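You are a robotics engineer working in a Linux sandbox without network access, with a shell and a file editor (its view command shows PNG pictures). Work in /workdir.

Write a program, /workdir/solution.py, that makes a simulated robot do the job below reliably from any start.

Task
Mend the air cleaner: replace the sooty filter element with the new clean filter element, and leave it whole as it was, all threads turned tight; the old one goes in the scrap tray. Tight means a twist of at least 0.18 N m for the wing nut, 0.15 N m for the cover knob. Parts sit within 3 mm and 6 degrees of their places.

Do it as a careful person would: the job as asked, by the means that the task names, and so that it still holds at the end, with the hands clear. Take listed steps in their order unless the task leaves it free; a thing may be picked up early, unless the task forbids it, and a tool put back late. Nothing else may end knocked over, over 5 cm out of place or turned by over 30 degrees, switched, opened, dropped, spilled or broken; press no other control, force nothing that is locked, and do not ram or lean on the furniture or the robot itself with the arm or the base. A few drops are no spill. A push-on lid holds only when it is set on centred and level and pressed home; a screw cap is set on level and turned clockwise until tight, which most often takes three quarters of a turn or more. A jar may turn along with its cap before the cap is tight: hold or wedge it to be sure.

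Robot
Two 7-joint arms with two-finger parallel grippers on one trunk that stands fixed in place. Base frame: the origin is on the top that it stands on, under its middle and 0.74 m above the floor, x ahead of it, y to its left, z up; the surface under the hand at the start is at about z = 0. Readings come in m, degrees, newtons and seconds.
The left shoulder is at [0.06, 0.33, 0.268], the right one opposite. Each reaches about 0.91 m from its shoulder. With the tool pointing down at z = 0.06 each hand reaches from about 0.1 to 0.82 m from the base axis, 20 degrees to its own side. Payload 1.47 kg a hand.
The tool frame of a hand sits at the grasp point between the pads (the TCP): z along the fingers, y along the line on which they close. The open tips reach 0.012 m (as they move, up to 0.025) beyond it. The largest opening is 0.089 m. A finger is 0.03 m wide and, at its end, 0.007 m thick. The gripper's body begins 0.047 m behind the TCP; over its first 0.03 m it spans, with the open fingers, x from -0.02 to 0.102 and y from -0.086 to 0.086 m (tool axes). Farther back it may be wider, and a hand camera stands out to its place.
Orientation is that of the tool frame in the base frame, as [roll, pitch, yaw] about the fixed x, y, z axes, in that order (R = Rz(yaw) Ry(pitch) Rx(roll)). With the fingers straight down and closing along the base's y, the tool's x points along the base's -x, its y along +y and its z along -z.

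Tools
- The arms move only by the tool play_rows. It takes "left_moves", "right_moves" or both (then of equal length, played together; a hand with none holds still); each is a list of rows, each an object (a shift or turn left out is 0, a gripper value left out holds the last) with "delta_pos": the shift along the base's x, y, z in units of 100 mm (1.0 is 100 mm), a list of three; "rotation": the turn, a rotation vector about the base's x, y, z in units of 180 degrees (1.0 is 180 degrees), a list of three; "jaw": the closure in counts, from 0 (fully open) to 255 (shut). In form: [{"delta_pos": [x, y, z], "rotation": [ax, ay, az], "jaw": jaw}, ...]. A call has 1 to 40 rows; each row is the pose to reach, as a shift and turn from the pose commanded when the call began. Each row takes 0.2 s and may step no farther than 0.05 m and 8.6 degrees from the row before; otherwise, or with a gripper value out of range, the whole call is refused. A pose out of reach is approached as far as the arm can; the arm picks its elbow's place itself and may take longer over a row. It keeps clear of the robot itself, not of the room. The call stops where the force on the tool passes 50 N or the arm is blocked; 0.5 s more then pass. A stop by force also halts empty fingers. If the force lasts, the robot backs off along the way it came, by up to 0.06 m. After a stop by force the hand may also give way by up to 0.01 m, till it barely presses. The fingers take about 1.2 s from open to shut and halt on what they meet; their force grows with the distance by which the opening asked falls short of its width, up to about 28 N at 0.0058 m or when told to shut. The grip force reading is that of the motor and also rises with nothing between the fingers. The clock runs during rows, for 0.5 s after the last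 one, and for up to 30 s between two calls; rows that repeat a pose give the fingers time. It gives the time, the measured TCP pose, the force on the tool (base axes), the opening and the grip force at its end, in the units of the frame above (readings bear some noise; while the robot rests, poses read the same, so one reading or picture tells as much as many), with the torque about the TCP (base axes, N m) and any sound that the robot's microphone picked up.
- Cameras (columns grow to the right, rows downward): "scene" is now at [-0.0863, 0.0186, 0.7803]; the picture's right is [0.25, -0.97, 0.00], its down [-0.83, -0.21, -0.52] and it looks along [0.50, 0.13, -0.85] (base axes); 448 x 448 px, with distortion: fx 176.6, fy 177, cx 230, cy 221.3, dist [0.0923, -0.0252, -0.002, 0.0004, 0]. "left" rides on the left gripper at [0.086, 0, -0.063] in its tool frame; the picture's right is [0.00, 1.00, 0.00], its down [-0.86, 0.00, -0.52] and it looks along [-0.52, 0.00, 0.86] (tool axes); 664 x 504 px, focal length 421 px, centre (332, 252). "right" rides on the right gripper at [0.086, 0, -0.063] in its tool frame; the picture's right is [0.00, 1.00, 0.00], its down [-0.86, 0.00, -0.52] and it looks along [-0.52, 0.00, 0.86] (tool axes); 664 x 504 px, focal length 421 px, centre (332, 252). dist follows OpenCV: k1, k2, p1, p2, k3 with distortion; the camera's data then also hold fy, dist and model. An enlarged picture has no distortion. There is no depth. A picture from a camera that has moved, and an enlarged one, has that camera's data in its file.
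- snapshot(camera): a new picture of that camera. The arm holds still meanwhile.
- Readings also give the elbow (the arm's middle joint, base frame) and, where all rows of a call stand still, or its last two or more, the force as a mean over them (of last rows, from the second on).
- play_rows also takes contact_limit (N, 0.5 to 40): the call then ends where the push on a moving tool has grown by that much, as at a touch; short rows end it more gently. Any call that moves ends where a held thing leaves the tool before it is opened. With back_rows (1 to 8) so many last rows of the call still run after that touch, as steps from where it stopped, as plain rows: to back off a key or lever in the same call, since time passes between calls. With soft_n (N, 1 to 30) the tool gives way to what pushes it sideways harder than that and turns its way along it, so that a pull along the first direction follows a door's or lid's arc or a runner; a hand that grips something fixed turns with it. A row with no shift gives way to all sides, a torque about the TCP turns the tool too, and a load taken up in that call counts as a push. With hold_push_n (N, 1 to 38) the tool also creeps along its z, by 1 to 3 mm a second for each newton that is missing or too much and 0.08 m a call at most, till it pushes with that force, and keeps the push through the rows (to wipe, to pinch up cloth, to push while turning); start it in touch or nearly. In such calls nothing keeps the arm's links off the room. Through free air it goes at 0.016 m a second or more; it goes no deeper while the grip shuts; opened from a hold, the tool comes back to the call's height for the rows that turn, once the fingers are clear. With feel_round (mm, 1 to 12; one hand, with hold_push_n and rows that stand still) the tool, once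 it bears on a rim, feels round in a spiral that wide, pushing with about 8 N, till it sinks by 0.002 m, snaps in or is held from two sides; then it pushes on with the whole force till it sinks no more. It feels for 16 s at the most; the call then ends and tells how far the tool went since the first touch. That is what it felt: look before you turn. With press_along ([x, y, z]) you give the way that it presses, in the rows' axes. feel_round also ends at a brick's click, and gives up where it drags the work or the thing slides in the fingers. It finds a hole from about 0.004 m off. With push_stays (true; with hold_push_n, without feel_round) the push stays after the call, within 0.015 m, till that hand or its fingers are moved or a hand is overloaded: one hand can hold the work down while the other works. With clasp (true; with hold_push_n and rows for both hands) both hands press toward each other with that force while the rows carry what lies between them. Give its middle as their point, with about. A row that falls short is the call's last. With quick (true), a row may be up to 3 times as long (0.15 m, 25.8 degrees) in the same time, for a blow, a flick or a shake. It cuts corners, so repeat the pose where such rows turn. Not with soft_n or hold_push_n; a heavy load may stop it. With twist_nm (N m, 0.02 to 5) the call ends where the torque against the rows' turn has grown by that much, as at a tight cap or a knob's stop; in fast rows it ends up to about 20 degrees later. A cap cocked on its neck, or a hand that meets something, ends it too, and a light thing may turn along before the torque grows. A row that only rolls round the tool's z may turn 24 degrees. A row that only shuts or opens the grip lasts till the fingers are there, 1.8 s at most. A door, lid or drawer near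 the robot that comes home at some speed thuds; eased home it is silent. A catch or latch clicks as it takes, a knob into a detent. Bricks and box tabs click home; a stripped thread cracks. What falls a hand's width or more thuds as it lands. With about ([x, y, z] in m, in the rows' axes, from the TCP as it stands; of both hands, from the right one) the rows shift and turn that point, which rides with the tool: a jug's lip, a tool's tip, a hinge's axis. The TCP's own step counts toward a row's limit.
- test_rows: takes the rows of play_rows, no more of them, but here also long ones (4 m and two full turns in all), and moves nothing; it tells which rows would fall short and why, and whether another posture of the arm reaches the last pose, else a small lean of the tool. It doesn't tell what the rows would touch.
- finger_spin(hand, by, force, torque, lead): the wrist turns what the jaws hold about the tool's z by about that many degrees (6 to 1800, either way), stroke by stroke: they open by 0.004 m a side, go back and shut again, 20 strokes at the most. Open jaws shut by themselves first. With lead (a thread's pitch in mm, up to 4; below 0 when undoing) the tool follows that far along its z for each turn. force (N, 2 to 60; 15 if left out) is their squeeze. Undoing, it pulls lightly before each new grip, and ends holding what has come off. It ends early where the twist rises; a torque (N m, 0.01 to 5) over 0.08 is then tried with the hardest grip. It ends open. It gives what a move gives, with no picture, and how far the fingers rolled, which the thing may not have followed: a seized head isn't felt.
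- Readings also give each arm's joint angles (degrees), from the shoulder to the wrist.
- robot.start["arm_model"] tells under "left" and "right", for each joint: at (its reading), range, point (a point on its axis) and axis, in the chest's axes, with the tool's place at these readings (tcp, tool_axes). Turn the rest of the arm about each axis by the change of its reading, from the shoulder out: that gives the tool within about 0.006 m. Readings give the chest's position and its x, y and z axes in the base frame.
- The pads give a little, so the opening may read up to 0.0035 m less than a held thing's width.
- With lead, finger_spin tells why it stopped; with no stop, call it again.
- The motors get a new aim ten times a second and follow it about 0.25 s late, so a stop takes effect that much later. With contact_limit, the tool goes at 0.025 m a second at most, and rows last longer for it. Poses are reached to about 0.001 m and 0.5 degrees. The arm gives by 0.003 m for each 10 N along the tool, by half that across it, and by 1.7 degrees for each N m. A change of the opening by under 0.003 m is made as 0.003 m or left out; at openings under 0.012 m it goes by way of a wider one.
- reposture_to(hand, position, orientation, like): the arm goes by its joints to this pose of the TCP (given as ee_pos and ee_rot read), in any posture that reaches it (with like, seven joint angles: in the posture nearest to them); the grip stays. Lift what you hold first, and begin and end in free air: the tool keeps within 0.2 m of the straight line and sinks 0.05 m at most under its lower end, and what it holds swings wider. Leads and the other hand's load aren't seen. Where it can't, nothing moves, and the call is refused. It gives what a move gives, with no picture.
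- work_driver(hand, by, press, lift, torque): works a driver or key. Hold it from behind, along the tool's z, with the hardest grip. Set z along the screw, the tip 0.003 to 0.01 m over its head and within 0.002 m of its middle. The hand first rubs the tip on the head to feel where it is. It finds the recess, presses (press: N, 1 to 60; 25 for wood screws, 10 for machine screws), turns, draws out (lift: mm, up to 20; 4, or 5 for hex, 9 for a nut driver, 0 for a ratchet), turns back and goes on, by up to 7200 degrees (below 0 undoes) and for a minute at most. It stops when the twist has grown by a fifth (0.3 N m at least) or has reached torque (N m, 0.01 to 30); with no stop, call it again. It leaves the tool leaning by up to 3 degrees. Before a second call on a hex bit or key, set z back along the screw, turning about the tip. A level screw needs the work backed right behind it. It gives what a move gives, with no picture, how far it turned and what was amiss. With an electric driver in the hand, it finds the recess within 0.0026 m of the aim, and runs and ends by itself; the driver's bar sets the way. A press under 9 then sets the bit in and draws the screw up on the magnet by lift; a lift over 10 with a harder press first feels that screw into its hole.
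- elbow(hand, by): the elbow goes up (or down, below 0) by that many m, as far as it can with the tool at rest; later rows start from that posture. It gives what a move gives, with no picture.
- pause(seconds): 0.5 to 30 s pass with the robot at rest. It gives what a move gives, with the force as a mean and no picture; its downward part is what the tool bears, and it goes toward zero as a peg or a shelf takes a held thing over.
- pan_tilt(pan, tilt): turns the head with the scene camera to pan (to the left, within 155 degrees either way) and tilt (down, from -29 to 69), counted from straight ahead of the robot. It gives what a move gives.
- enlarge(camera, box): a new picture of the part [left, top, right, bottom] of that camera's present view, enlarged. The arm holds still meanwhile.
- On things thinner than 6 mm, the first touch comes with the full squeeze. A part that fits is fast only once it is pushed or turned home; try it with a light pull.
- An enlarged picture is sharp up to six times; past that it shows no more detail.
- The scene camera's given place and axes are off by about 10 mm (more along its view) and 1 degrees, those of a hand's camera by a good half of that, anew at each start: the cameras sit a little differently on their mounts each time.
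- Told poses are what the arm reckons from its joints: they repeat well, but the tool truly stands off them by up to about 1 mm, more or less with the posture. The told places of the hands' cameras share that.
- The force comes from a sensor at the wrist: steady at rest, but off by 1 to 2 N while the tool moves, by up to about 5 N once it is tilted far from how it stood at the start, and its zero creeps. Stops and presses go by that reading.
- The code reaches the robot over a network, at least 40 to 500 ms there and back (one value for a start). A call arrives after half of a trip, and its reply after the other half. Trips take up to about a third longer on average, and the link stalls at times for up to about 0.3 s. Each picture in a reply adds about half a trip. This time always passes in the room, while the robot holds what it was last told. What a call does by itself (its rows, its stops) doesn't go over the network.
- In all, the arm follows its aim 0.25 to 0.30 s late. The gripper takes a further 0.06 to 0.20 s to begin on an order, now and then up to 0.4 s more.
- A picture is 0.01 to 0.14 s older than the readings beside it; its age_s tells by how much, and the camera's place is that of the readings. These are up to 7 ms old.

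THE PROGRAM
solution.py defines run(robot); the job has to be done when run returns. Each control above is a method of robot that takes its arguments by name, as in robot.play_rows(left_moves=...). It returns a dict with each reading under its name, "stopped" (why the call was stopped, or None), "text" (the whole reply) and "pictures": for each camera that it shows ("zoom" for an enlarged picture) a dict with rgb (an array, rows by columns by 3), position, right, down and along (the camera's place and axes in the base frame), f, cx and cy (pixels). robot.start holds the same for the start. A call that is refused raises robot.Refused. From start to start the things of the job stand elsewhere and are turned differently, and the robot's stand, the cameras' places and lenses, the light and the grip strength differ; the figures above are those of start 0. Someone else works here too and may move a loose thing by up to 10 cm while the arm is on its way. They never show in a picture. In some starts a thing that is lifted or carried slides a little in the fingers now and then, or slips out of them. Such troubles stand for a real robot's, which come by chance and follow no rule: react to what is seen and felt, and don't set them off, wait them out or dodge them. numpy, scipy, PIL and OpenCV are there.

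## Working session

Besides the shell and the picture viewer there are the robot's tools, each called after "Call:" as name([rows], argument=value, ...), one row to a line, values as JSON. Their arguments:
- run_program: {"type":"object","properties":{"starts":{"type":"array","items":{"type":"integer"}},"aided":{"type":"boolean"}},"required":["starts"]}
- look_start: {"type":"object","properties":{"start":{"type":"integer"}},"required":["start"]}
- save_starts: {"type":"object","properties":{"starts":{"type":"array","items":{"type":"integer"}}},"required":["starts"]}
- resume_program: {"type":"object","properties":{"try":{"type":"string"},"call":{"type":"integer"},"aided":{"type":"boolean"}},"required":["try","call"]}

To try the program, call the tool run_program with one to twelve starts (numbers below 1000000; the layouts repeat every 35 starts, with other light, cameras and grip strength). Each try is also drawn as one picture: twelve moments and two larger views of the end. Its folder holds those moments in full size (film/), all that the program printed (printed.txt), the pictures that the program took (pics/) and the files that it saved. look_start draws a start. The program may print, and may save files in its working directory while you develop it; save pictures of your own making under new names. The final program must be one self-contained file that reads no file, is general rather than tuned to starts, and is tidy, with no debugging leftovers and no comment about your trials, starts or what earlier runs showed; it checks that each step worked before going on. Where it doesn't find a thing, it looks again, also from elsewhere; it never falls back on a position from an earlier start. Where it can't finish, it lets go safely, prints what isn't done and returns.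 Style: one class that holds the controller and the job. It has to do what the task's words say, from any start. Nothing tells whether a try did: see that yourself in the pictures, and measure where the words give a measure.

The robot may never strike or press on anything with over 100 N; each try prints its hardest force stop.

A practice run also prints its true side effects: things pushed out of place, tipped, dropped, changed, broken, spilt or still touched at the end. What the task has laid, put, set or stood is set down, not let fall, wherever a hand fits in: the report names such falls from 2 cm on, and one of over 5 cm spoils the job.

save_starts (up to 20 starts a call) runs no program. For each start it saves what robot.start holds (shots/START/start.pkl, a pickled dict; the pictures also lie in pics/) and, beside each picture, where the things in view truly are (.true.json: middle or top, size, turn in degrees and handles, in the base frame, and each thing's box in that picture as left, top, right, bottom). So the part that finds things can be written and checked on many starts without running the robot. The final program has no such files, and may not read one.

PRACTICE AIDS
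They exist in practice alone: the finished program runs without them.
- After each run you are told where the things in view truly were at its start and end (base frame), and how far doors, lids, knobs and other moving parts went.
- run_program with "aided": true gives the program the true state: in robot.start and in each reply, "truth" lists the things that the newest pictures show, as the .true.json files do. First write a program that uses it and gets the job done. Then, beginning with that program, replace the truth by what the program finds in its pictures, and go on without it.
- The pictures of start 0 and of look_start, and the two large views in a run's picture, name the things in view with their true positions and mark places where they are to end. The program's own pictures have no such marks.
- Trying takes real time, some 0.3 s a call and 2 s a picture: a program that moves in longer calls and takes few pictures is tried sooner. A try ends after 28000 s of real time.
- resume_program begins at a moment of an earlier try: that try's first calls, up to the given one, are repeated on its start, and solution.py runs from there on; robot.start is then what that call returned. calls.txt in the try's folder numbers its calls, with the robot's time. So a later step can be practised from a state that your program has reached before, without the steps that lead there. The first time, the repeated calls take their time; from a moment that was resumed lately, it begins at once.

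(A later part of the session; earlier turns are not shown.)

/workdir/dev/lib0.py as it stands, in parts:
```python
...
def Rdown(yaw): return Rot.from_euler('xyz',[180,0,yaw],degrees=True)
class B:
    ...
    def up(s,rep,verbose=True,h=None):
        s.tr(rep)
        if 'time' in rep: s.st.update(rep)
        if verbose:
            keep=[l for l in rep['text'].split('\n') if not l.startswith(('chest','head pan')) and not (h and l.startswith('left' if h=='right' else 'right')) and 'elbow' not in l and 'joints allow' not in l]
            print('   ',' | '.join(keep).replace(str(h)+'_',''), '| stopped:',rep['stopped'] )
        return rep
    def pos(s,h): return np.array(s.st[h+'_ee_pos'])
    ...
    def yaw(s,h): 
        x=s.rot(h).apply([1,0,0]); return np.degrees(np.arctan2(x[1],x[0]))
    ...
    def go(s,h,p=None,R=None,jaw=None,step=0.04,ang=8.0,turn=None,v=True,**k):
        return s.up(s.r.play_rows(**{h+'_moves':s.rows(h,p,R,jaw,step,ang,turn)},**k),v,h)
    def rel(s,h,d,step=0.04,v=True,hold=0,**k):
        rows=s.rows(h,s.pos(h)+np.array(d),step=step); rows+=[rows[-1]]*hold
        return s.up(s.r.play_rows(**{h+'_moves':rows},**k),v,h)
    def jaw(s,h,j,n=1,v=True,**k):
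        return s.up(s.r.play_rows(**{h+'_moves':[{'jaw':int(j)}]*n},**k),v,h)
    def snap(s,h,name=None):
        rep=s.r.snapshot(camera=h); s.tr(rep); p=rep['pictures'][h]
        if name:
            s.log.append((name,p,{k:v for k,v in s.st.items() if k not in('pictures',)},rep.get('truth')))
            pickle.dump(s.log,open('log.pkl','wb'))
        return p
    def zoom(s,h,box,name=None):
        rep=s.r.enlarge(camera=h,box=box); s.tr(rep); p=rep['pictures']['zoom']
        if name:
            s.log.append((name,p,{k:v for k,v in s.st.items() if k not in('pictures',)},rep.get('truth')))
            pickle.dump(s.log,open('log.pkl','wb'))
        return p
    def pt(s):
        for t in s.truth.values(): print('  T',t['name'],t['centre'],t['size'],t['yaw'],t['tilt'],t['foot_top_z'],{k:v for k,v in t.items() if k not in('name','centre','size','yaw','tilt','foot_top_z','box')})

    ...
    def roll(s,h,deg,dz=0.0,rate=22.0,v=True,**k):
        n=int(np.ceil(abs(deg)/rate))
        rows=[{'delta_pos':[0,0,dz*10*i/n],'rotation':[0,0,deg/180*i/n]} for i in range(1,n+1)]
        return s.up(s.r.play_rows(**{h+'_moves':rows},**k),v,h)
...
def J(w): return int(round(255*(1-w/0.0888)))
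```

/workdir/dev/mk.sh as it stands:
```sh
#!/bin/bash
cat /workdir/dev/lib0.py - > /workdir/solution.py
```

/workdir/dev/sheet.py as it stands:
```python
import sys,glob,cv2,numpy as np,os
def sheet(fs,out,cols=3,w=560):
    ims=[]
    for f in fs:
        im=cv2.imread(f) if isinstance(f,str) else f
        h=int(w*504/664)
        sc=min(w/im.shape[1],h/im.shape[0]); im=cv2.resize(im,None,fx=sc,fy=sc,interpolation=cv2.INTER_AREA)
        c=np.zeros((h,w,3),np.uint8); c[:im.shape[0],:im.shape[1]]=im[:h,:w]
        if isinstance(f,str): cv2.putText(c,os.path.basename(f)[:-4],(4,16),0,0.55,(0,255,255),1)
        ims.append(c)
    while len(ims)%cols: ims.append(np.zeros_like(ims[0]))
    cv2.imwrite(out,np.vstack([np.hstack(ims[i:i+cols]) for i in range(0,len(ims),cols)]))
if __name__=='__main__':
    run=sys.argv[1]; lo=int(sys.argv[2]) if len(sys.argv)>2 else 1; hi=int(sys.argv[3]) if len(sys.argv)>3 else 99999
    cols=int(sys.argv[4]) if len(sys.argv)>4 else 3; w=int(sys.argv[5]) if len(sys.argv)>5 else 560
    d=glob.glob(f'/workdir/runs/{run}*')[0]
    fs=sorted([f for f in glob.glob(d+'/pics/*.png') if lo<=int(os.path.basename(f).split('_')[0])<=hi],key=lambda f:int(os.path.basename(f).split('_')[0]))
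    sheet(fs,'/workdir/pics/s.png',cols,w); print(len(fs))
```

View /workdir/pics/s.png

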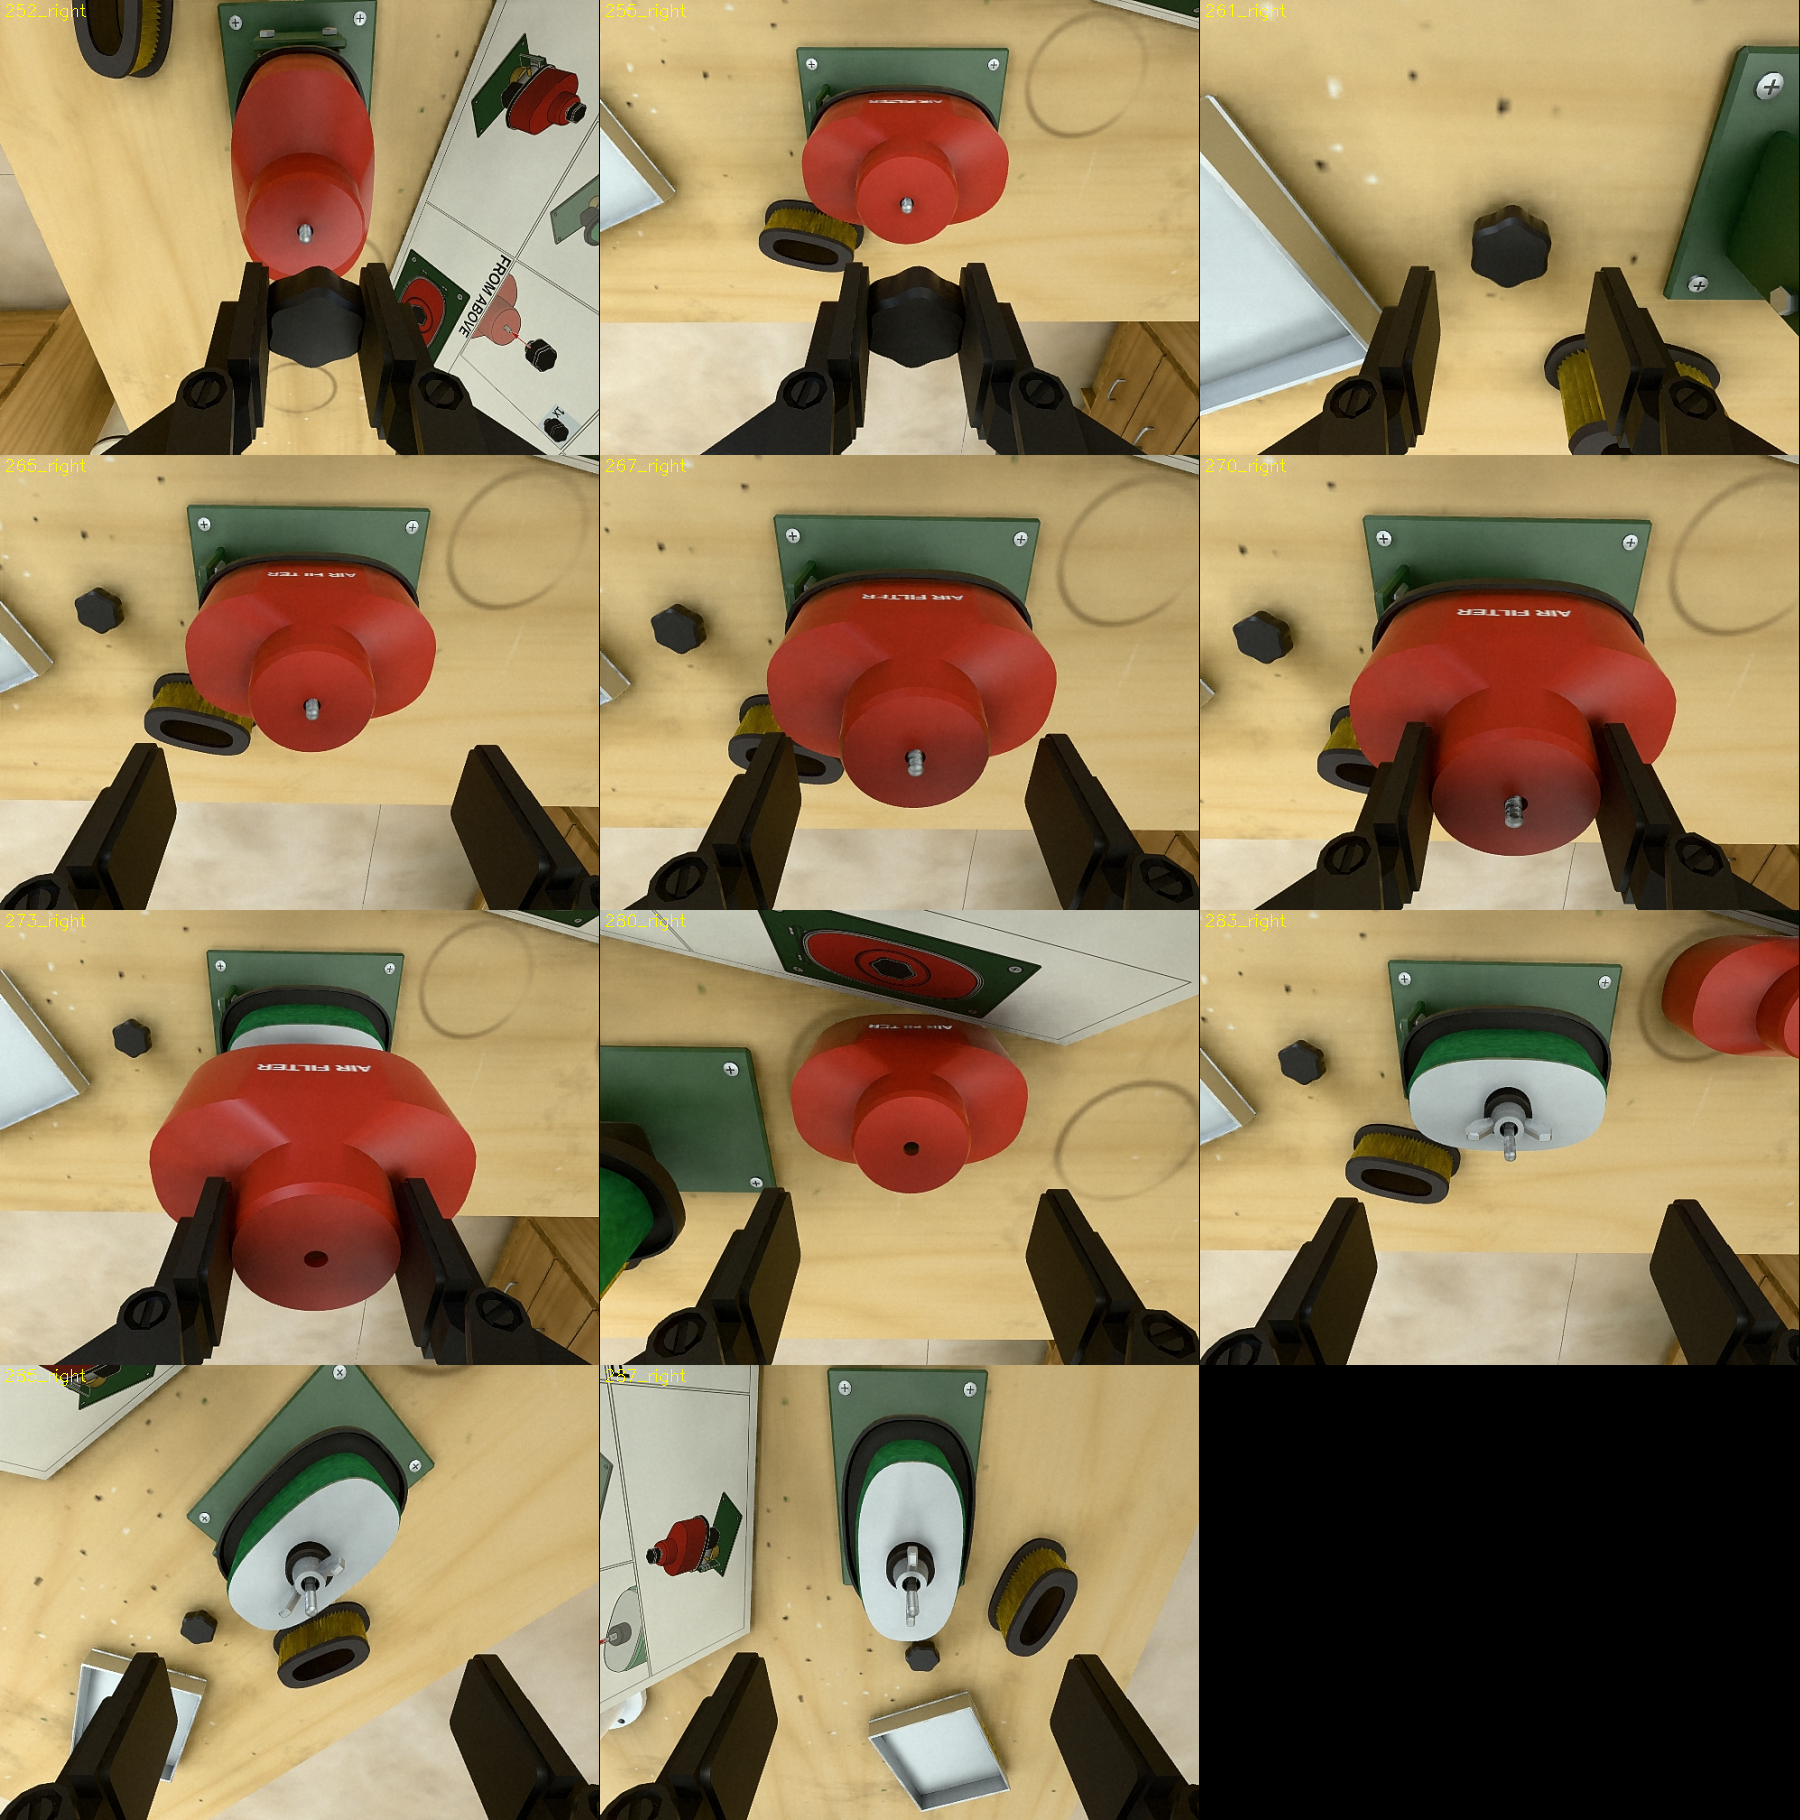

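```bash
cd /workdir; sed -n 60,80p runs/007_start7/calls.txt; tail -2 runs/008_start7/calls.txt; dev/mk.sh <<'E'
def run(robot):
    b=B(robot); h='right'
    S=[0.4,-0.12]
    b.go(h,S+[0.22],Rdown(180),v=0)
    b.zoom(h,[250,140,440,284],'nutzoom')
    # side view
    Rs=Rot.from_euler('y',-35,degrees=True)*Rdown(180)
    b.go(h,[0.36,-0.12,0.215],Rs)
    b.snap(h,'side'); b.zoom(h,[220,90,450,265],'sidezoom')
    b.go(h,S+[0.22],Rdown(180),v=0)
    b.go(h,S+[0.20],Rdown(90),v=0)
    b.go(h,S+[0.20],Rdown(0),jaw=J(0.054),v=1)
    b.go(h,S+[0.167],Rdown(0))
    b.snap(h,'nutopen')
    z=0.167
    for i in range(12):
        rows=[{'jaw':J(0.03)}]
        for k in range(1,9): rows.append({'rotation':[0,0,k/8],'delta_pos':[0,0,0]})
        t0=b.st['time']
        b.up(robot.play_rows(right_moves=rows),i<2,h); t1=b.st['time']
        f0=np.array(b.st[h+'_wrist_force'])
        b.rel(h,[0,0,0.0025],v=0); f1=np.array(b.st[h+'_wrist_force']); t2=b.st['time']
        b.snap(h) if i%2==0 else 0
        print(i,t1-t0,t2-t1,b.st[h+'_width'],b.pos(h),f0,f1,b.truth['wing nut']['centre'],b.truth['wing nut']['yaw'])
        if f1[2]-f0[2]>-1.5: break
        rows=[{'jaw':J(0.054)}]
        for k in range(1,9): rows.append({'rotation':[0,0,-k/8]})
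        rows.append({'rotation':[0,0,-1],'delta_pos':[0,0,-0.02]})
        try:
            b.up(robot.play_rows(right_moves=rows,quick=(i%2==1)),i<2,h)
        except robot.Refused as e: print(e); break
        print('   back',b.st['time']-t2)
    b.snap(h,'nutend')
    b.pt()
E
```

```text
60 80.5 s play_rows
61 82.0 s play_rows
62 84.0 s play_rows
63 85.0 s pause
64 85.8 s play_rows
65 86.8 s pause
66 87.6 s play_rows
67 89.2 s play_rows
68 91.0 s play_rows
69 91.8 s play_rows
70 93.2 s play_rows
71 95.2 s play_rows
72 96.3 s pause
73 97.1 s play_rows
74 98.1 s pause
75 98.2 s snapshot
76 99.0 s play_rows
77 100.6 s play_rows
78 102.4 s play_rows
79 103.2 s play_rows
80 104.6 s play_rows
249 300.9 s play_rows
250 300.9 s snapshot
```

Call:
resume_program(try="008_start7", call=250, aided=true)

```text
start 7: the program ran to its end; ended at 317 s after 14 calls; force stops 0; side effects: none; picture: runs/009_start7/film.png
truly, at the start (base frame, m): clean filter element middle [0.512, -0.208, 0.024], turned -105.0 degrees; filter cover middle [0.4, -0.12, 0.123], turned 90.0 degrees; cover knob middle [0.4, -0.12, 0.176], turned 90.0 degrees; scrap tray top [0.45, -0.435, 0.004], turned 114.0 degrees; air cleaner leaflet middle [0.202, -0.032, 0.133], turned 78.0 degrees; scrap tray middle [0.45, -0.435, 0.013], turned 114.0 degrees
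truly, at the end (base frame, m): clean filter element middle [0.512, -0.208, 0.024], turned -105.0 degrees; foam sleeve middle [0.4, -0.12, 0.103], turned 90.0 degrees; filter plate middle [0.4, -0.12, 0.133], turned 90.0 degrees; filter cover middle [0.36, 0.06, 0.045], turned 90.0 degrees; wing nut middle [0.4, -0.12, 0.149], turned 90.0 degrees; cover knob middle [0.42, -0.28, 0.009], turned 116.0 degrees; scrap tray top [0.45, -0.435, 0.004], turned 114.0 degrees; air cleaner leaflet middle [0.202, -0.032, 0.133], turned 78.0 degrees; scrap tray middle [0.45, -0.435, 0.013], turned 114.0 degrees
    time: 305.7 | ee_pos: [0.3595, -0.1204, 0.2147] | ee_rot: [179.4, 35.3, 179.6] | wrist_force: [0.5, 0.4, 0.0] | ft_torque: [-0.03, 0.05, -0.03] | width: 0.0884 | grip_force: 0.0 | joint angles: [116.0, -69.1, -52.3, 155.9, -83.0, 89.4, -80.8] | stopped: None
    time: 313.4 | ee_pos: [0.3996, -0.1196, 0.1999] | ee_rot: [179.6, 0.0, 0.0] | wrist_force: [0.7, 0.7, -0.3] | ft_torque: [-0.11, 0.09, 0.01] | width: 0.0544 | grip_force: 0.1 | joint angles: [108.5, -34.7, -67.6, 131.7, -35.0, 67.7, 60.2] | stopped: None
    time: 314.2 | ee_pos: [0.3999, -0.1203, 0.1671] | ee_rot: [-179.8, -0.2, 0.2] | wrist_force: [-0.2, 0.9, 0.1] | ft_torque: [-0.14, -0.03, 0.0] | width: 0.0544 | grip_force: 0.0 | joint angles: [110.0, -33.6, -72.2, 135.3, -36.8, 61.4, 60.3] | stopped: None
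    time: 316.4 | ee_pos: [0.4005, -0.1206, 0.1669] | ee_rot: [-179.7, -0.4, 78.5] | wrist_force: [0.6, 0.3, 0.1] | ft_torque: [-0.05, 0.06, 0.0] | width: 0.0268 | grip_force: 0.0 | joint angles: [118.6, -51.4, -74.8, 133.0, -51.3, 73.7, -7.3] | stopped in row 5 (right hand): the held thing left the tool; the commanded pose is now the measured one | stopped: stopped in row 5 (right hand): the held thing left the tool; the commanded pose is now the measured one
0 2.1999999999999886 0.8000000000000114 0.0296 [ 0.4006 -0.121   0.1691] [0.6 0.3 0.1] [ 0.6  0.5 -0.4] [0.4, -0.12, 0.149] 90.0
  T clean filter element [0.512, -0.208, 0.024] [0.1, 0.052, 0.048] -105.0 0 [0.0, 0.048] {}
  T foam sleeve [0.4, -0.12, 0.103] [0.104, 0.056, 0.041] 90.0 0 [0.082, 0.123] {}
  T filter plate [0.4, -0.12, 0.133] [0.1, 0.052, 0.013] 90.0 0 [0.126, 0.139] {}
  T filter cover [0.36, 0.06, 0.045] [0.12, 0.072, 0.089] 90.0 0 [0.0, 0.089] {}
  T wing nut [0.4, -0.12, 0.149] [0.04, 0.017, 0.02] 90.0 0 [0.139, 0.159] {}
  T cover knob [0.42, -0.28, 0.009] [0.034, 0.031, 0.018] 116.0 0 [0.0, 0.018] {}
  T air cleaner leaflet [0.202, -0.032, 0.133] [0.42, 0.193, 0.265] 78.0 0 [0.0, 0.265] {}
  T scrap tray [0.45, -0.435, 0.013] [0.16, 0.12, 0.026] 114.0 0 [0.0, 0.026] {}
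  T sooty filter element [0.4, -0.12, 0.102] [0.1, 0.052, 0.048] 90.0 0 [0.078, 0.126] {}
```

```bash
cd /workdir; cut -c1-420 runs/009*/printed.txt; python3 dev/sheet.py 009 1 9999 3 600
```

```text
    time: 305.7 | ee_pos: [0.3595, -0.1204, 0.2147] | ee_rot: [179.4, 35.3, 179.6] | wrist_force: [0.5, 0.4, 0.0] | ft_torque: [-0.03, 0.05, -0.03] | width: 0.0884 | grip_force: 0.0 | joint angles: [116.0, -69.1, -52.3, 155.9, -83.0, 89.4, -80.8] | stopped: None
    time: 313.4 | ee_pos: [0.3996, -0.1196, 0.1999] | ee_rot: [179.6, 0.0, 0.0] | wrist_force: [0.7, 0.7, -0.3] | ft_torque: [-0.11, 0.09, 0.01] | width: 0.0544 | grip_force: 0.1 | joint angles: [108.5, -34.7, -67.6, 131.7, -35.0, 67.7, 60.2] | stopped: None
    time: 314.2 | ee_pos: [0.3999, -0.1203, 0.1671] | ee_rot: [-179.8, -0.2, 0.2] | wrist_force: [-0.2, 0.9, 0.1] | ft_torque: [-0.14, -0.03, 0.0] | width: 0.0544 | grip_force: 0.0 | joint angles: [110.0, -33.6, -72.2, 135.3, -36.8, 61.4, 60.3] | stopped: None
    time: 316.4 | ee_pos: [0.4005, -0.1206, 0.1669] | ee_rot: [-179.7, -0.4, 78.5] | wrist_force: [0.6, 0.3, 0.1] | ft_torque: [-0.05, 0.06, 0.0] | width: 0.0268 | grip_force: 0.0 | joint angles: [118.6, -51.4, -74.8, 133.0, -51.3, 73.7, -7.3] | stopped in row 5 (right hand): the held thing left the tool; the commanded pose is now the measured one | stopped: stopped in row 5 (right hand): the held thing left the tool
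0 2.1999999999999886 0.8000000000000114 0.0296 [ 0.4006 -0.121   0.1691] [0.6 0.3 0.1] [ 0.6  0.5 -0.4] [0.4, -0.12, 0.149] 90.0
  T clean filter element [0.512, -0.208, 0.024] [0.1, 0.052, 0.048] -105.0 0 [0.0, 0.048] {}
  T foam sleeve [0.4, -0.12, 0.103] [0.104, 0.056, 0.041] 90.0 0 [0.082, 0.123] {}
  T filter plate [0.4, -0.12, 0.133] [0.1, 0.052, 0.013] 90.0 0 [0.126, 0.139] {}
  T filter cover [0.36, 0.06, 0.045] [0.12, 0.072, 0.089] 90.0 0 [0.0, 0.089] {}
  T wing nut [0.4, -0.12, 0.149] [0.04, 0.017, 0.02] 90.0 0 [0.139, 0.159] {}
  T cover knob [0.42, -0.28, 0.009] [0.034, 0.031, 0.018] 116.0 0 [0.0, 0.018] {}
  T air cleaner leaflet [0.202, -0.032, 0.133] [0.42, 0.193, 0.265] 78.0 0 [0.0, 0.265] {}
  T scrap tray [0.45, -0.435, 0.013] [0.16, 0.12, 0.026] 114.0 0 [0.0, 0.026] {}
  T sooty filter element [0.4, -0.12, 0.102] [0.1, 0.052, 0.048] 90.0 0 [0.078, 0.126] {}
7
```

View /workdir/pics/s.png

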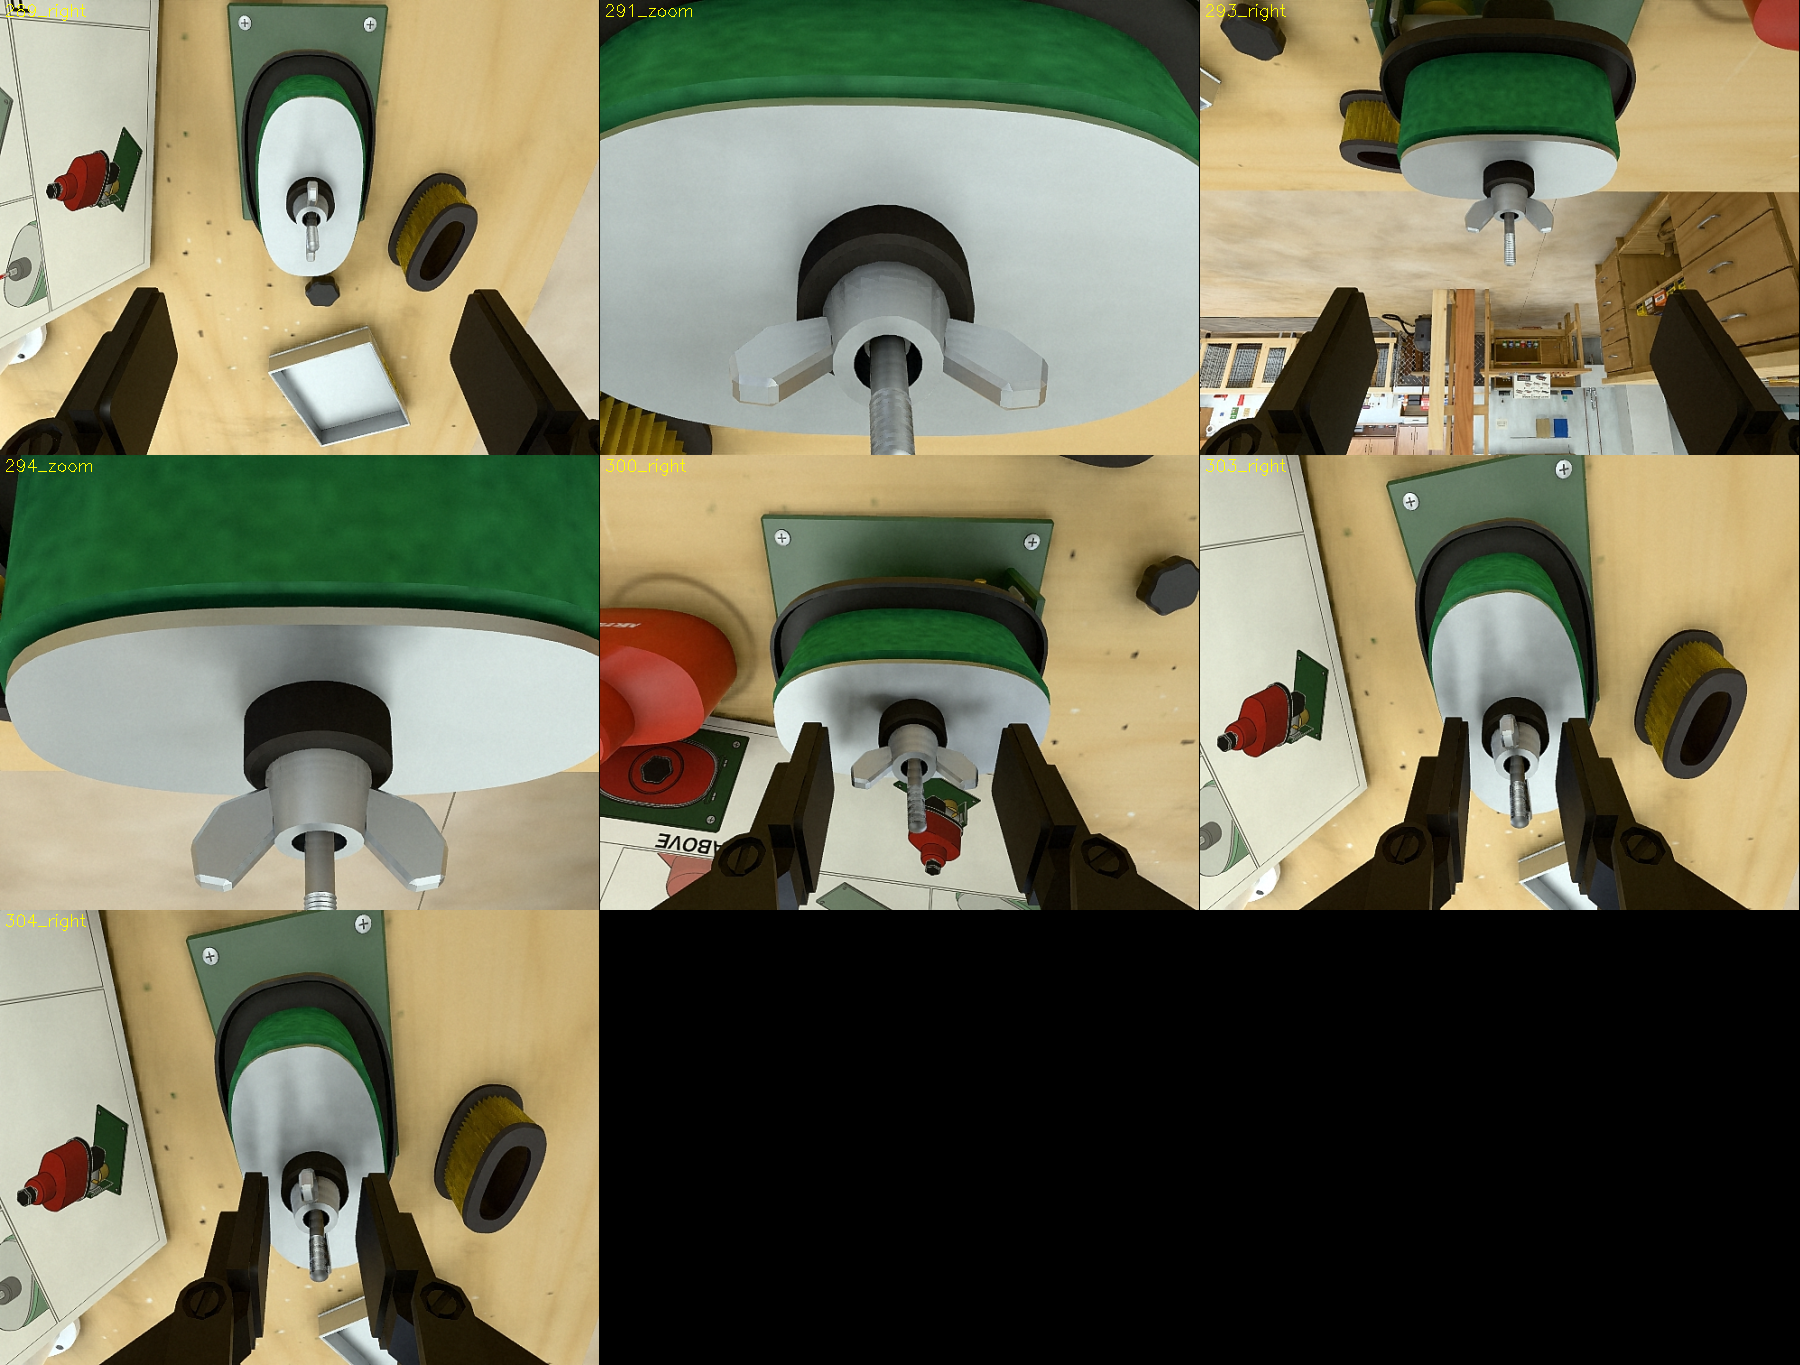

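```bash
cd /workdir; dev/mk.sh <<'E'
import time
def run(robot):
    b=B(robot); t=time.time()
    print('start',t)
    b.up(robot.pause(seconds=10),False); print('pause10',time.time()-t); t=time.time()
    rows=[{'delta_pos':[0,0,0.01*i]} for i in range(1,41)]
    b.up(robot.play_rows(right_moves=rows),False); print('rows 8.5s',time.time()-t); t=time.time()
    for i in range(3): robot.test_rows(right_moves=rows)
    print('3 tests',time.time()-t); t=time.time()
    b.snap('scene'); print('snap scene',time.time()-t); t=time.time()
    b.snap('right'); print('snap',time.time()-t); t=time.time()
    b.zoom('scene',[100,100,250,250]); print('zoom',time.time()-t); t=time.time()
    try: print(robot.pan_tilt(pan=0,tilt=60)['text'])
    except Exception as e: print('ERR',e)
    print(robot.test_rows(right_moves=[{'delta_pos':[-3.9,0,0]}]))
    print('end',time.time())
E
```

```text
(no output)
```

Call:
run_program(starts=[0,1,2,3,4,5])

```text
start 0: the program ran to its end; ended at 24 s after 10 calls; force stops 0; side effects: none; picture: runs/010_start0/film.png
truly, at the start (base frame, m): clean filter element middle [0.006, 0.193, 0.024], turned 116.0 degrees; filter cover middle [0.15, -0.03, 0.123], turned -90.0 degrees; cover knob middle [0.15, -0.03, 0.176], turned -90.0 degrees; scrap tray top [0.175, 0.197, 0.004], turned -99.0 degrees; air cleaner leaflet middle [0.434, -0.025, 0.133], turned -94.0 degrees; scrap tray middle [0.175, 0.197, 0.013], turned -99.0 degrees
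truly, at the end (base frame, m): clean filter element middle [0.006, 0.193, 0.024], turned 116.0 degrees; filter cover middle [0.15, -0.03, 0.123], turned -90.0 degrees; cover knob middle [0.15, -0.03, 0.176], turned -90.0 degrees; scrap tray top [0.175, 0.197, 0.004], turned -99.0 degrees; air cleaner leaflet middle [0.434, -0.025, 0.133], turned -94.0 degrees
start 1798308170.9724524
pause10 16.464534282684326
rows 8.5s 17.45143461227417
3 tests 3.2681775093078613
snap scene 2.5488789081573486
snap 2.7844431400299072
zoom 2.5225186347961426
time: 23.5
left_ee_pos: [0.3662, 0.4624, 0.4663]
left_ee_rot: [-180.0, 0.0, 180.0]
left_wrist_force: [0.2, 0.1, 0.0]
left_ft_torque: [-0.01, 0.03, 0.0]
left_width: 0.0888
left_grip_force: 0.1
left_joint angles: [-64.5, -25.5, 27.2, 97.9, 11.8, 104.8, 143.4]
left_elbow: [0.045, 0.244, 0.553]
right_ee_pos: [0.3901, 0.036, 0.402]
right_ee_rot: [180.0, 0.0, 180.0]
right_wrist_force: [-0.5, -0.1, 0.3]
right_ft_torque: [0.02, -0.07, 0.0]
right_width: 0.0888
right_grip_force: 0.0
right_joint angles: [43.5, 5.1, 4.8, 82.1, -0.4, 92.7, -131.7]
right_elbow: [0.1142, -0.2731, 0.555]
chest position: [0.0, -0.0001, 0.268]
chest axes: [[1.0, 0.0, 0.0], [0.0, 1.0, 0.0], [0.0, 0.0, 1.0]]
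head pan, tilt: [0.0, 60.0]
{'stopped': None, 'text': 'every row is in reach', 'every row is in reach': '', 'pictures': {}}
end 1798308219.7805142

start 1: the program ran to its end; ended at 23 s after 10 calls; force stops 0; side effects: none; picture: runs/010_start1/film.png
truly, at the start (base frame, m): clean filter element middle [-0.007, 0.479, 0.024], turned 141.0 degrees; filter cover middle [0.15, 0.17, 0.123], turned -90.0 degrees; cover knob middle [0.15, 0.17, 0.176], turned -90.0 degrees; scrap tray top [0.287, 0.541, 0.004], turned -105.0 degrees; scrap tray middle [0.287, 0.541, 0.013], turned -105.0 degrees
truly, at the end (base frame, m): clean filter element middle [-0.007, 0.479, 0.024], turned 141.0 degrees; filter cover middle [0.15, 0.17, 0.123], turned -90.0 degrees; cover knob middle [0.15, 0.17, 0.176], turned -90.0 degrees; scrap tray top [0.287, 0.541, 0.004], turned -105.0 degrees; scrap tray middle [0.287, 0.541, 0.013], turned -105.0 degrees
start 1798308163.0408907
pause10 17.52170443534851
rows 8.5s 16.936330318450928
3 tests 3.501969575881958
snap scene 2.47418475151062
snap 2.3149895668029785
zoom 2.6529877185821533
ERR no such method
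{'stopped': None, 'text': 'every row is in reach', 'every row is in reach': '', 'pictures': {}}
end 1798308210.1253352

start 2: the program ran to its end; ended at 22 s after 10 calls; force stops 0; side effects: none; picture: runs/010_start2/film.png
truly, at the start (base frame, m): clean filter element middle [0.019, 0.183, 0.024], turned -140.0 degrees; filter cover middle [0.15, -0.03, 0.123], turned -90.0 degrees; cover knob middle [0.15, -0.03, 0.176], turned -90.0 degrees; air cleaner leaflet middle [0.415, -0.012, 0.133], turned -79.0 degrees; scrap tray middle [0.219, 0.359, 0.013], turned -94.0 degrees
truly, at the end (base frame, m): clean filter element middle [0.019, 0.183, 0.024], turned -140.0 degrees; filter cover middle [0.15, -0.03, 0.123], turned -90.0 degrees; cover knob middle [0.15, -0.03, 0.176], turned -90.0 degrees; air cleaner leaflet middle [0.415, -0.012, 0.133], turned -79.0 degrees; scrap tray middle [0.219, 0.359, 0.013], turned -94.0 degrees
start 1798308162.1393616
pause10 17.178465366363525
rows 8.5s 15.969487190246582
3 tests 3.1098244190216064
snap scene 1.714045524597168
snap 1.960944652557373
zoom 2.0552492141723633
ERR no such method
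{'stopped': None, 'text': "right hand would fall short: row 1 (row 1: the arm would meet the robot's body; short by 0.029 m and 0.0 degrees; no clear posture reaches the last pose from here)", 'right hand would fall short': "row 1 (row 1: the arm would meet the robot's body; short by 0.029 m and 0.0 degrees; no clear posture reaches the last pose from here)", 'pictures': {}}
end 1798308206.5769126

start 3: the program ran to its end; ended at 24 s after 10 calls; force stops 0; side effects: none; picture: runs/010_start3/film.png
truly, at the start (base frame, m): clean filter element middle [0.088, 0.151, 0.024], turned -56.0 degrees; filter cover middle [0.15, -0.03, 0.123], turned -90.0 degrees; cover knob middle [0.15, -0.03, 0.176], turned -90.0 degrees; scrap tray top [0.267, 0.283, 0.004], turned -85.0 degrees; air cleaner leaflet middle [0.423, -0.108, 0.133], turned -76.0 degrees; scrap tray middle [0.267, 0.283, 0.013], turned -85.0 degrees
truly, at the end (base frame, m): clean filter element middle [0.088, 0.151, 0.024], turned -56.0 degrees; filter cover middle [0.15, -0.03, 0.123], turned -90.0 degrees; cover knob middle [0.15, -0.03, 0.176], turned -90.0 degrees; scrap tray top [0.267, 0.283, 0.004], turned -85.0 degrees; air cleaner leaflet middle [0.423, -0.108, 0.133], turned -76.0 degrees; scrap tray middle [0.267, 0.283, 0.013], turned -85.0 degrees
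start 1798308215.7561026
pause10 16.512003660202026
rows 8.5s 17.167306900024414
3 tests 3.6662096977233887
snap scene 2.2046701908111572
snap 2.7012195587158203
zoom 2.2699828147888184
ERR no such method
{'stopped': None, 'text': 'right hand would fall short: row 1 (row 1: the arm would meet the other arm; short by 0.105 m and 0.0 degrees; no clear posture reaches the last pose from here)', 'right hand would fall short': 'row 1 (row 1: the arm would meet the other arm; short by 0.105 m and 0.0 degrees; no clear posture reaches the last pose from here)', 'pictures': {}}
end 1798308264.113936

start 4: the program ran to its end; ended at 24 s after 10 calls; force stops 0; side effects: none; picture: runs/010_start4/film.png
truly, at the start (base frame, m): clean filter element middle [0.205, -0.303, 0.024], turned -138.0 degrees; filter cover middle [0.1, -0.12, 0.123], turned 90.0 degrees; cover knob middle [0.1, -0.12, 0.176], turned 90.0 degrees; scrap tray top [0.079, -0.514, 0.004], turned 77.0 degrees
truly, at the end (base frame, m): clean filter element middle [0.205, -0.303, 0.024], turned -138.0 degrees; filter cover middle [0.1, -0.12, 0.123], turned 90.0 degrees; cover knob middle [0.1, -0.12, 0.176], turned 90.0 degrees; scrap tray top [0.079, -0.514, 0.004], turned 77.0 degrees
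start 1798308215.5708723
pause10 14.015869140625
rows 8.5s 16.790656566619873
3 tests 3.780327081680298
snap scene 2.044360399246216
snap 2.0907602310180664
zoom 3.5565927028656006
ERR no such method
{'stopped': None, 'text': 'every row is in reach', 'every row is in reach': '', 'pictures': {}}
end 1798308259.5634732

start 5: the program ran to its end; ended at 20 s after 10 calls; force stops 0; side effects: none; picture: runs/010_start5/film.png
truly, at the start (base frame, m): clean filter element middle [0.015, 0.21, 0.024], turned -63.0 degrees; filter cover middle [0.12, 0.12, 0.123], turned -135.0 degrees; cover knob middle [0.12, 0.12, 0.176], turned -135.0 degrees; scrap tray top [0.462, 0.301, 0.004], turned -107.0 degrees; air cleaner leaflet middle [0.239, -0.053, 0.133], turned -136.0 degrees
truly, at the end (base frame, m): clean filter element middle [0.015, 0.21, 0.024], turned -63.0 degrees; filter cover middle [0.12, 0.12, 0.123], turned -135.0 degrees; cover knob middle [0.12, 0.12, 0.176], turned -135.0 degrees; scrap tray top [0.462, 0.301, 0.004], turned -107.0 degrees; air cleaner leaflet middle [0.239, -0.053, 0.133], turned -136.0 degrees
start 1798308172.055469
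pause10 17.237001657485962
rows 8.5s 16.52963614463806
3 tests 2.3655896186828613
snap scene 1.9628803730010986
snap 2.095186948776245
zoom 2.2564070224761963
ERR no such method
{'stopped': None, 'text': "right hand would fall short: row 1 (row 1: the arm would meet the robot's body; short by 0.02 m and 0.0 degrees; no clear posture reaches the last pose from here)", 'right hand would fall short': "row 1 (row 1: the arm would meet the robot's body; short by 0.02 m and 0.0 degrees; no clear posture reaches the last pose from here)", 'pictures': {}}
end 1798308216.7414052
```

```bash
cd /workdir; for d in runs/01[0-5]*; do echo $d; grep -E "^(start|pause|rows|3 t|snap|zoom|end|ERR|\{)" $d/printed.txt | cut -c1-700; done
```

```text
runs/010_start0
start 1798308170.9724524
pause10 16.464534282684326
rows 8.5s 17.45143461227417
3 tests 3.2681775093078613
snap scene 2.5488789081573486
snap 2.7844431400299072
zoom 2.5225186347961426
{'stopped': None, 'text': 'every row is in reach', 'every row is in reach': '', 'pictures': {}}
end 1798308219.7805142
runs/010_start1
start 1798308163.0408907
pause10 17.52170443534851
rows 8.5s 16.936330318450928
3 tests 3.501969575881958
snap scene 2.47418475151062
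snap 2.3149895668029785
zoom 2.6529877185821533
ERR no such method
{'stopped': None, 'text': 'every row is in reach', 'every row is in reach': '', 'pictures': {}}
end 1798308210.1253352
runs/010_start2
start 1798308162.1393616
pause10 17.178465366363525
rows 8.5s 15.969487190246582
3 tests 3.1098244190216064
snap scene 1.714045524597168
snap 1.960944652557373
zoom 2.0552492141723633
ERR no such method
{'stopped': None, 'text': "right hand would fall short: row 1 (row 1: the arm would meet the robot's body; short by 0.029 m and 0.0 degrees; no clear posture reaches the last pose from here)", 'right hand would fall short': "row 1 (row 1: the arm would meet the robot's body; short by 0.029 m and 0.0 degrees; no clear posture reaches the last pose from here)", 'pictures': {}}
end 1798308206.5769126
runs/010_start3
start 1798308215.7561026
pause10 16.512003660202026
rows 8.5s 17.167306900024414
3 tests 3.6662096977233887
snap scene 2.2046701908111572
snap 2.7012195587158203
zoom 2.2699828147888184
ERR no such method
{'stopped': None, 'text': 'right hand would fall short: row 1 (row 1: the arm would meet the other arm; short by 0.105 m and 0.0 degrees; no clear posture reaches the last pose from here)', 'right hand would fall short': 'row 1 (row 1: the arm would meet the other arm; short by 0.105 m and 0.0 degrees; no clear posture reaches the last pose from here)', 'pictures': {}}
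end 1798308264.113936
runs/010_start4
start 1798308215.5708723
pause10 14.015869140625
rows 8.5s 16.790656566619873
3 tests 3.780327081680298
snap scene 2.044360399246216
snap 2.0907602310180664
zoom 3.5565927028656006
ERR no such method
{'stopped': None, 'text': 'every row is in reach', 'every row is in reach': '', 'pictures': {}}
end 1798308259.5634732
runs/010_start5
start 1798308172.055469
pause10 17.237001657485962
rows 8.5s 16.52963614463806
3 tests 2.3655896186828613
snap scene 1.9628803730010986
snap 2.095186948776245
zoom 2.2564070224761963
ERR no such method
{'stopped': None, 'text': "right hand would fall short: row 1 (row 1: the arm would meet the robot's body; short by 0.02 m and 0.0 degrees; no clear posture reaches the last pose from here)", 'right hand would fall short': "row 1 (row 1: the arm would meet the robot's body; short by 0.02 m and 0.0 degrees; no clear posture reaches the last pose from here)", 'pictures': {}}
end 1798308216.7414052
```

```bash
cd /workdir; dev/mk.sh <<'E'
import sys
def run(robot):
    sys.stdout=open('out.txt','w',buffering=1)
    b=B(robot); h='right'
    S=[0.4,-0.12]
    b.go(h,S+[0.20],Rdown(90),jaw=J(0.03),v=0)
    b.go(h,S+[0.167],Rdown(90))
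    b.jaw(h,255)
    b.snap(h,'nutgrip')
    for i in range(7):
        b.roll(h,5,v=0); print(b.yaw(h),b.st[h+'_width'],b.st[h+'_ft_torque'],b.st['stopped'])
    b.roll(h,55)
    b.snap(h); print(b.truth['wing nut'])
    b.jaw(h,J(0.052))
    b.go(h,S+[0.167],Rdown(90))
    b.go(h,S+[0.167],Rdown(0))
    for i in range(14):
        rows=[{'jaw':255}]
        for k in range(1,9): rows.append({'rotation':[0,0,k/8],'delta_pos':[0,0,0.005*k/8]})
        t0=b.st['time']
        b.up(robot.play_rows(right_moves=rows),i<2,h); t1=b.st['time']
        f0=np.array(b.st[h+'_wrist_force'])
        b.rel(h,[0,0,0.0025],v=0); f1=np.array(b.st[h+'_wrist_force']); t2=b.st['time']
        b.snap(h) if i%2==0 else 0
        print(i,t1-t0,t2-t1,b.st[h+'_width'],b.pos(h),f0,f1,b.truth['wing nut']['centre'],b.truth['wing nut']['yaw'])
        if f1[2]-f0[2]>-1.5: break
        rows=[{'jaw':J(0.052)}]
        n=[8,8,3,4,5,7][i%6]
        for k in range(1,n+1): rows.append({'rotation':[0,0,-k/n]})
        rows.append({'rotation':[0,0,-1],'delta_pos':[0,0,-0.025]})
        try:
            b.up(robot.play_rows(right_moves=rows,quick=(i%6>0)),i<6,h)
        except robot.Refused as e:
            print(e)
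            rows=[{'jaw':J(0.052)}]
            for k in range(1,9): rows.append({'rotation':[0,0,-k/8]})
            rows.append({'rotation':[0,0,-1],'delta_pos':[0,0,-0.025]})
            b.up(robot.play_rows(right_moves=rows),0,h)
        print('   back',n,b.st['time']-t2)
    b.snap(h,'nutend')
    b.rel(h,[0,0,0.02],step=0.01)
    b.rel(h,[0,0,0.03]); b.snap(h,'nutup'); b.zoom(h,[230,130,450,297],'stud')
    b.pt()
E
```

```text
(no output)
```

Call:
resume_program(try="008_start7", call=250, aided=true)

```text
start 7: the program ran to its end; ended at 410 s after 68 calls; force stops 0; side effects: cleaner nut is still touched; picture: runs/011_start7/film.png
truly, at the start (base frame, m): clean filter element middle [0.512, -0.208, 0.024], turned -105.0 degrees; filter cover middle [0.4, -0.12, 0.123], turned 90.0 degrees; cover knob middle [0.4, -0.12, 0.176], turned 90.0 degrees; scrap tray top [0.45, -0.435, 0.004], turned 114.0 degrees; air cleaner leaflet middle [0.202, -0.032, 0.133], turned 78.0 degrees; scrap tray middle [0.45, -0.435, 0.013], turned 114.0 degrees
truly, at the end (base frame, m): clean filter element middle [0.512, -0.208, 0.024], turned -105.0 degrees; foam sleeve middle [0.4, -0.12, 0.103], turned 90.0 degrees; filter plate middle [0.4, -0.12, 0.133], turned 90.0 degrees; filter cover middle [0.36, 0.06, 0.045], turned 90.0 degrees; wing nut middle [0.398, -0.12, 0.207], turned 162.0 degrees; cover knob middle [0.42, -0.28, 0.009], turned 116.0 degrees; scrap tray top [0.45, -0.435, 0.004], turned 114.0 degrees; air cleaner leaflet middle [0.202, -0.032, 0.133], turned 78.0 degrees; scrap tray middle [0.45, -0.435, 0.013], turned 114.0 degrees
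```

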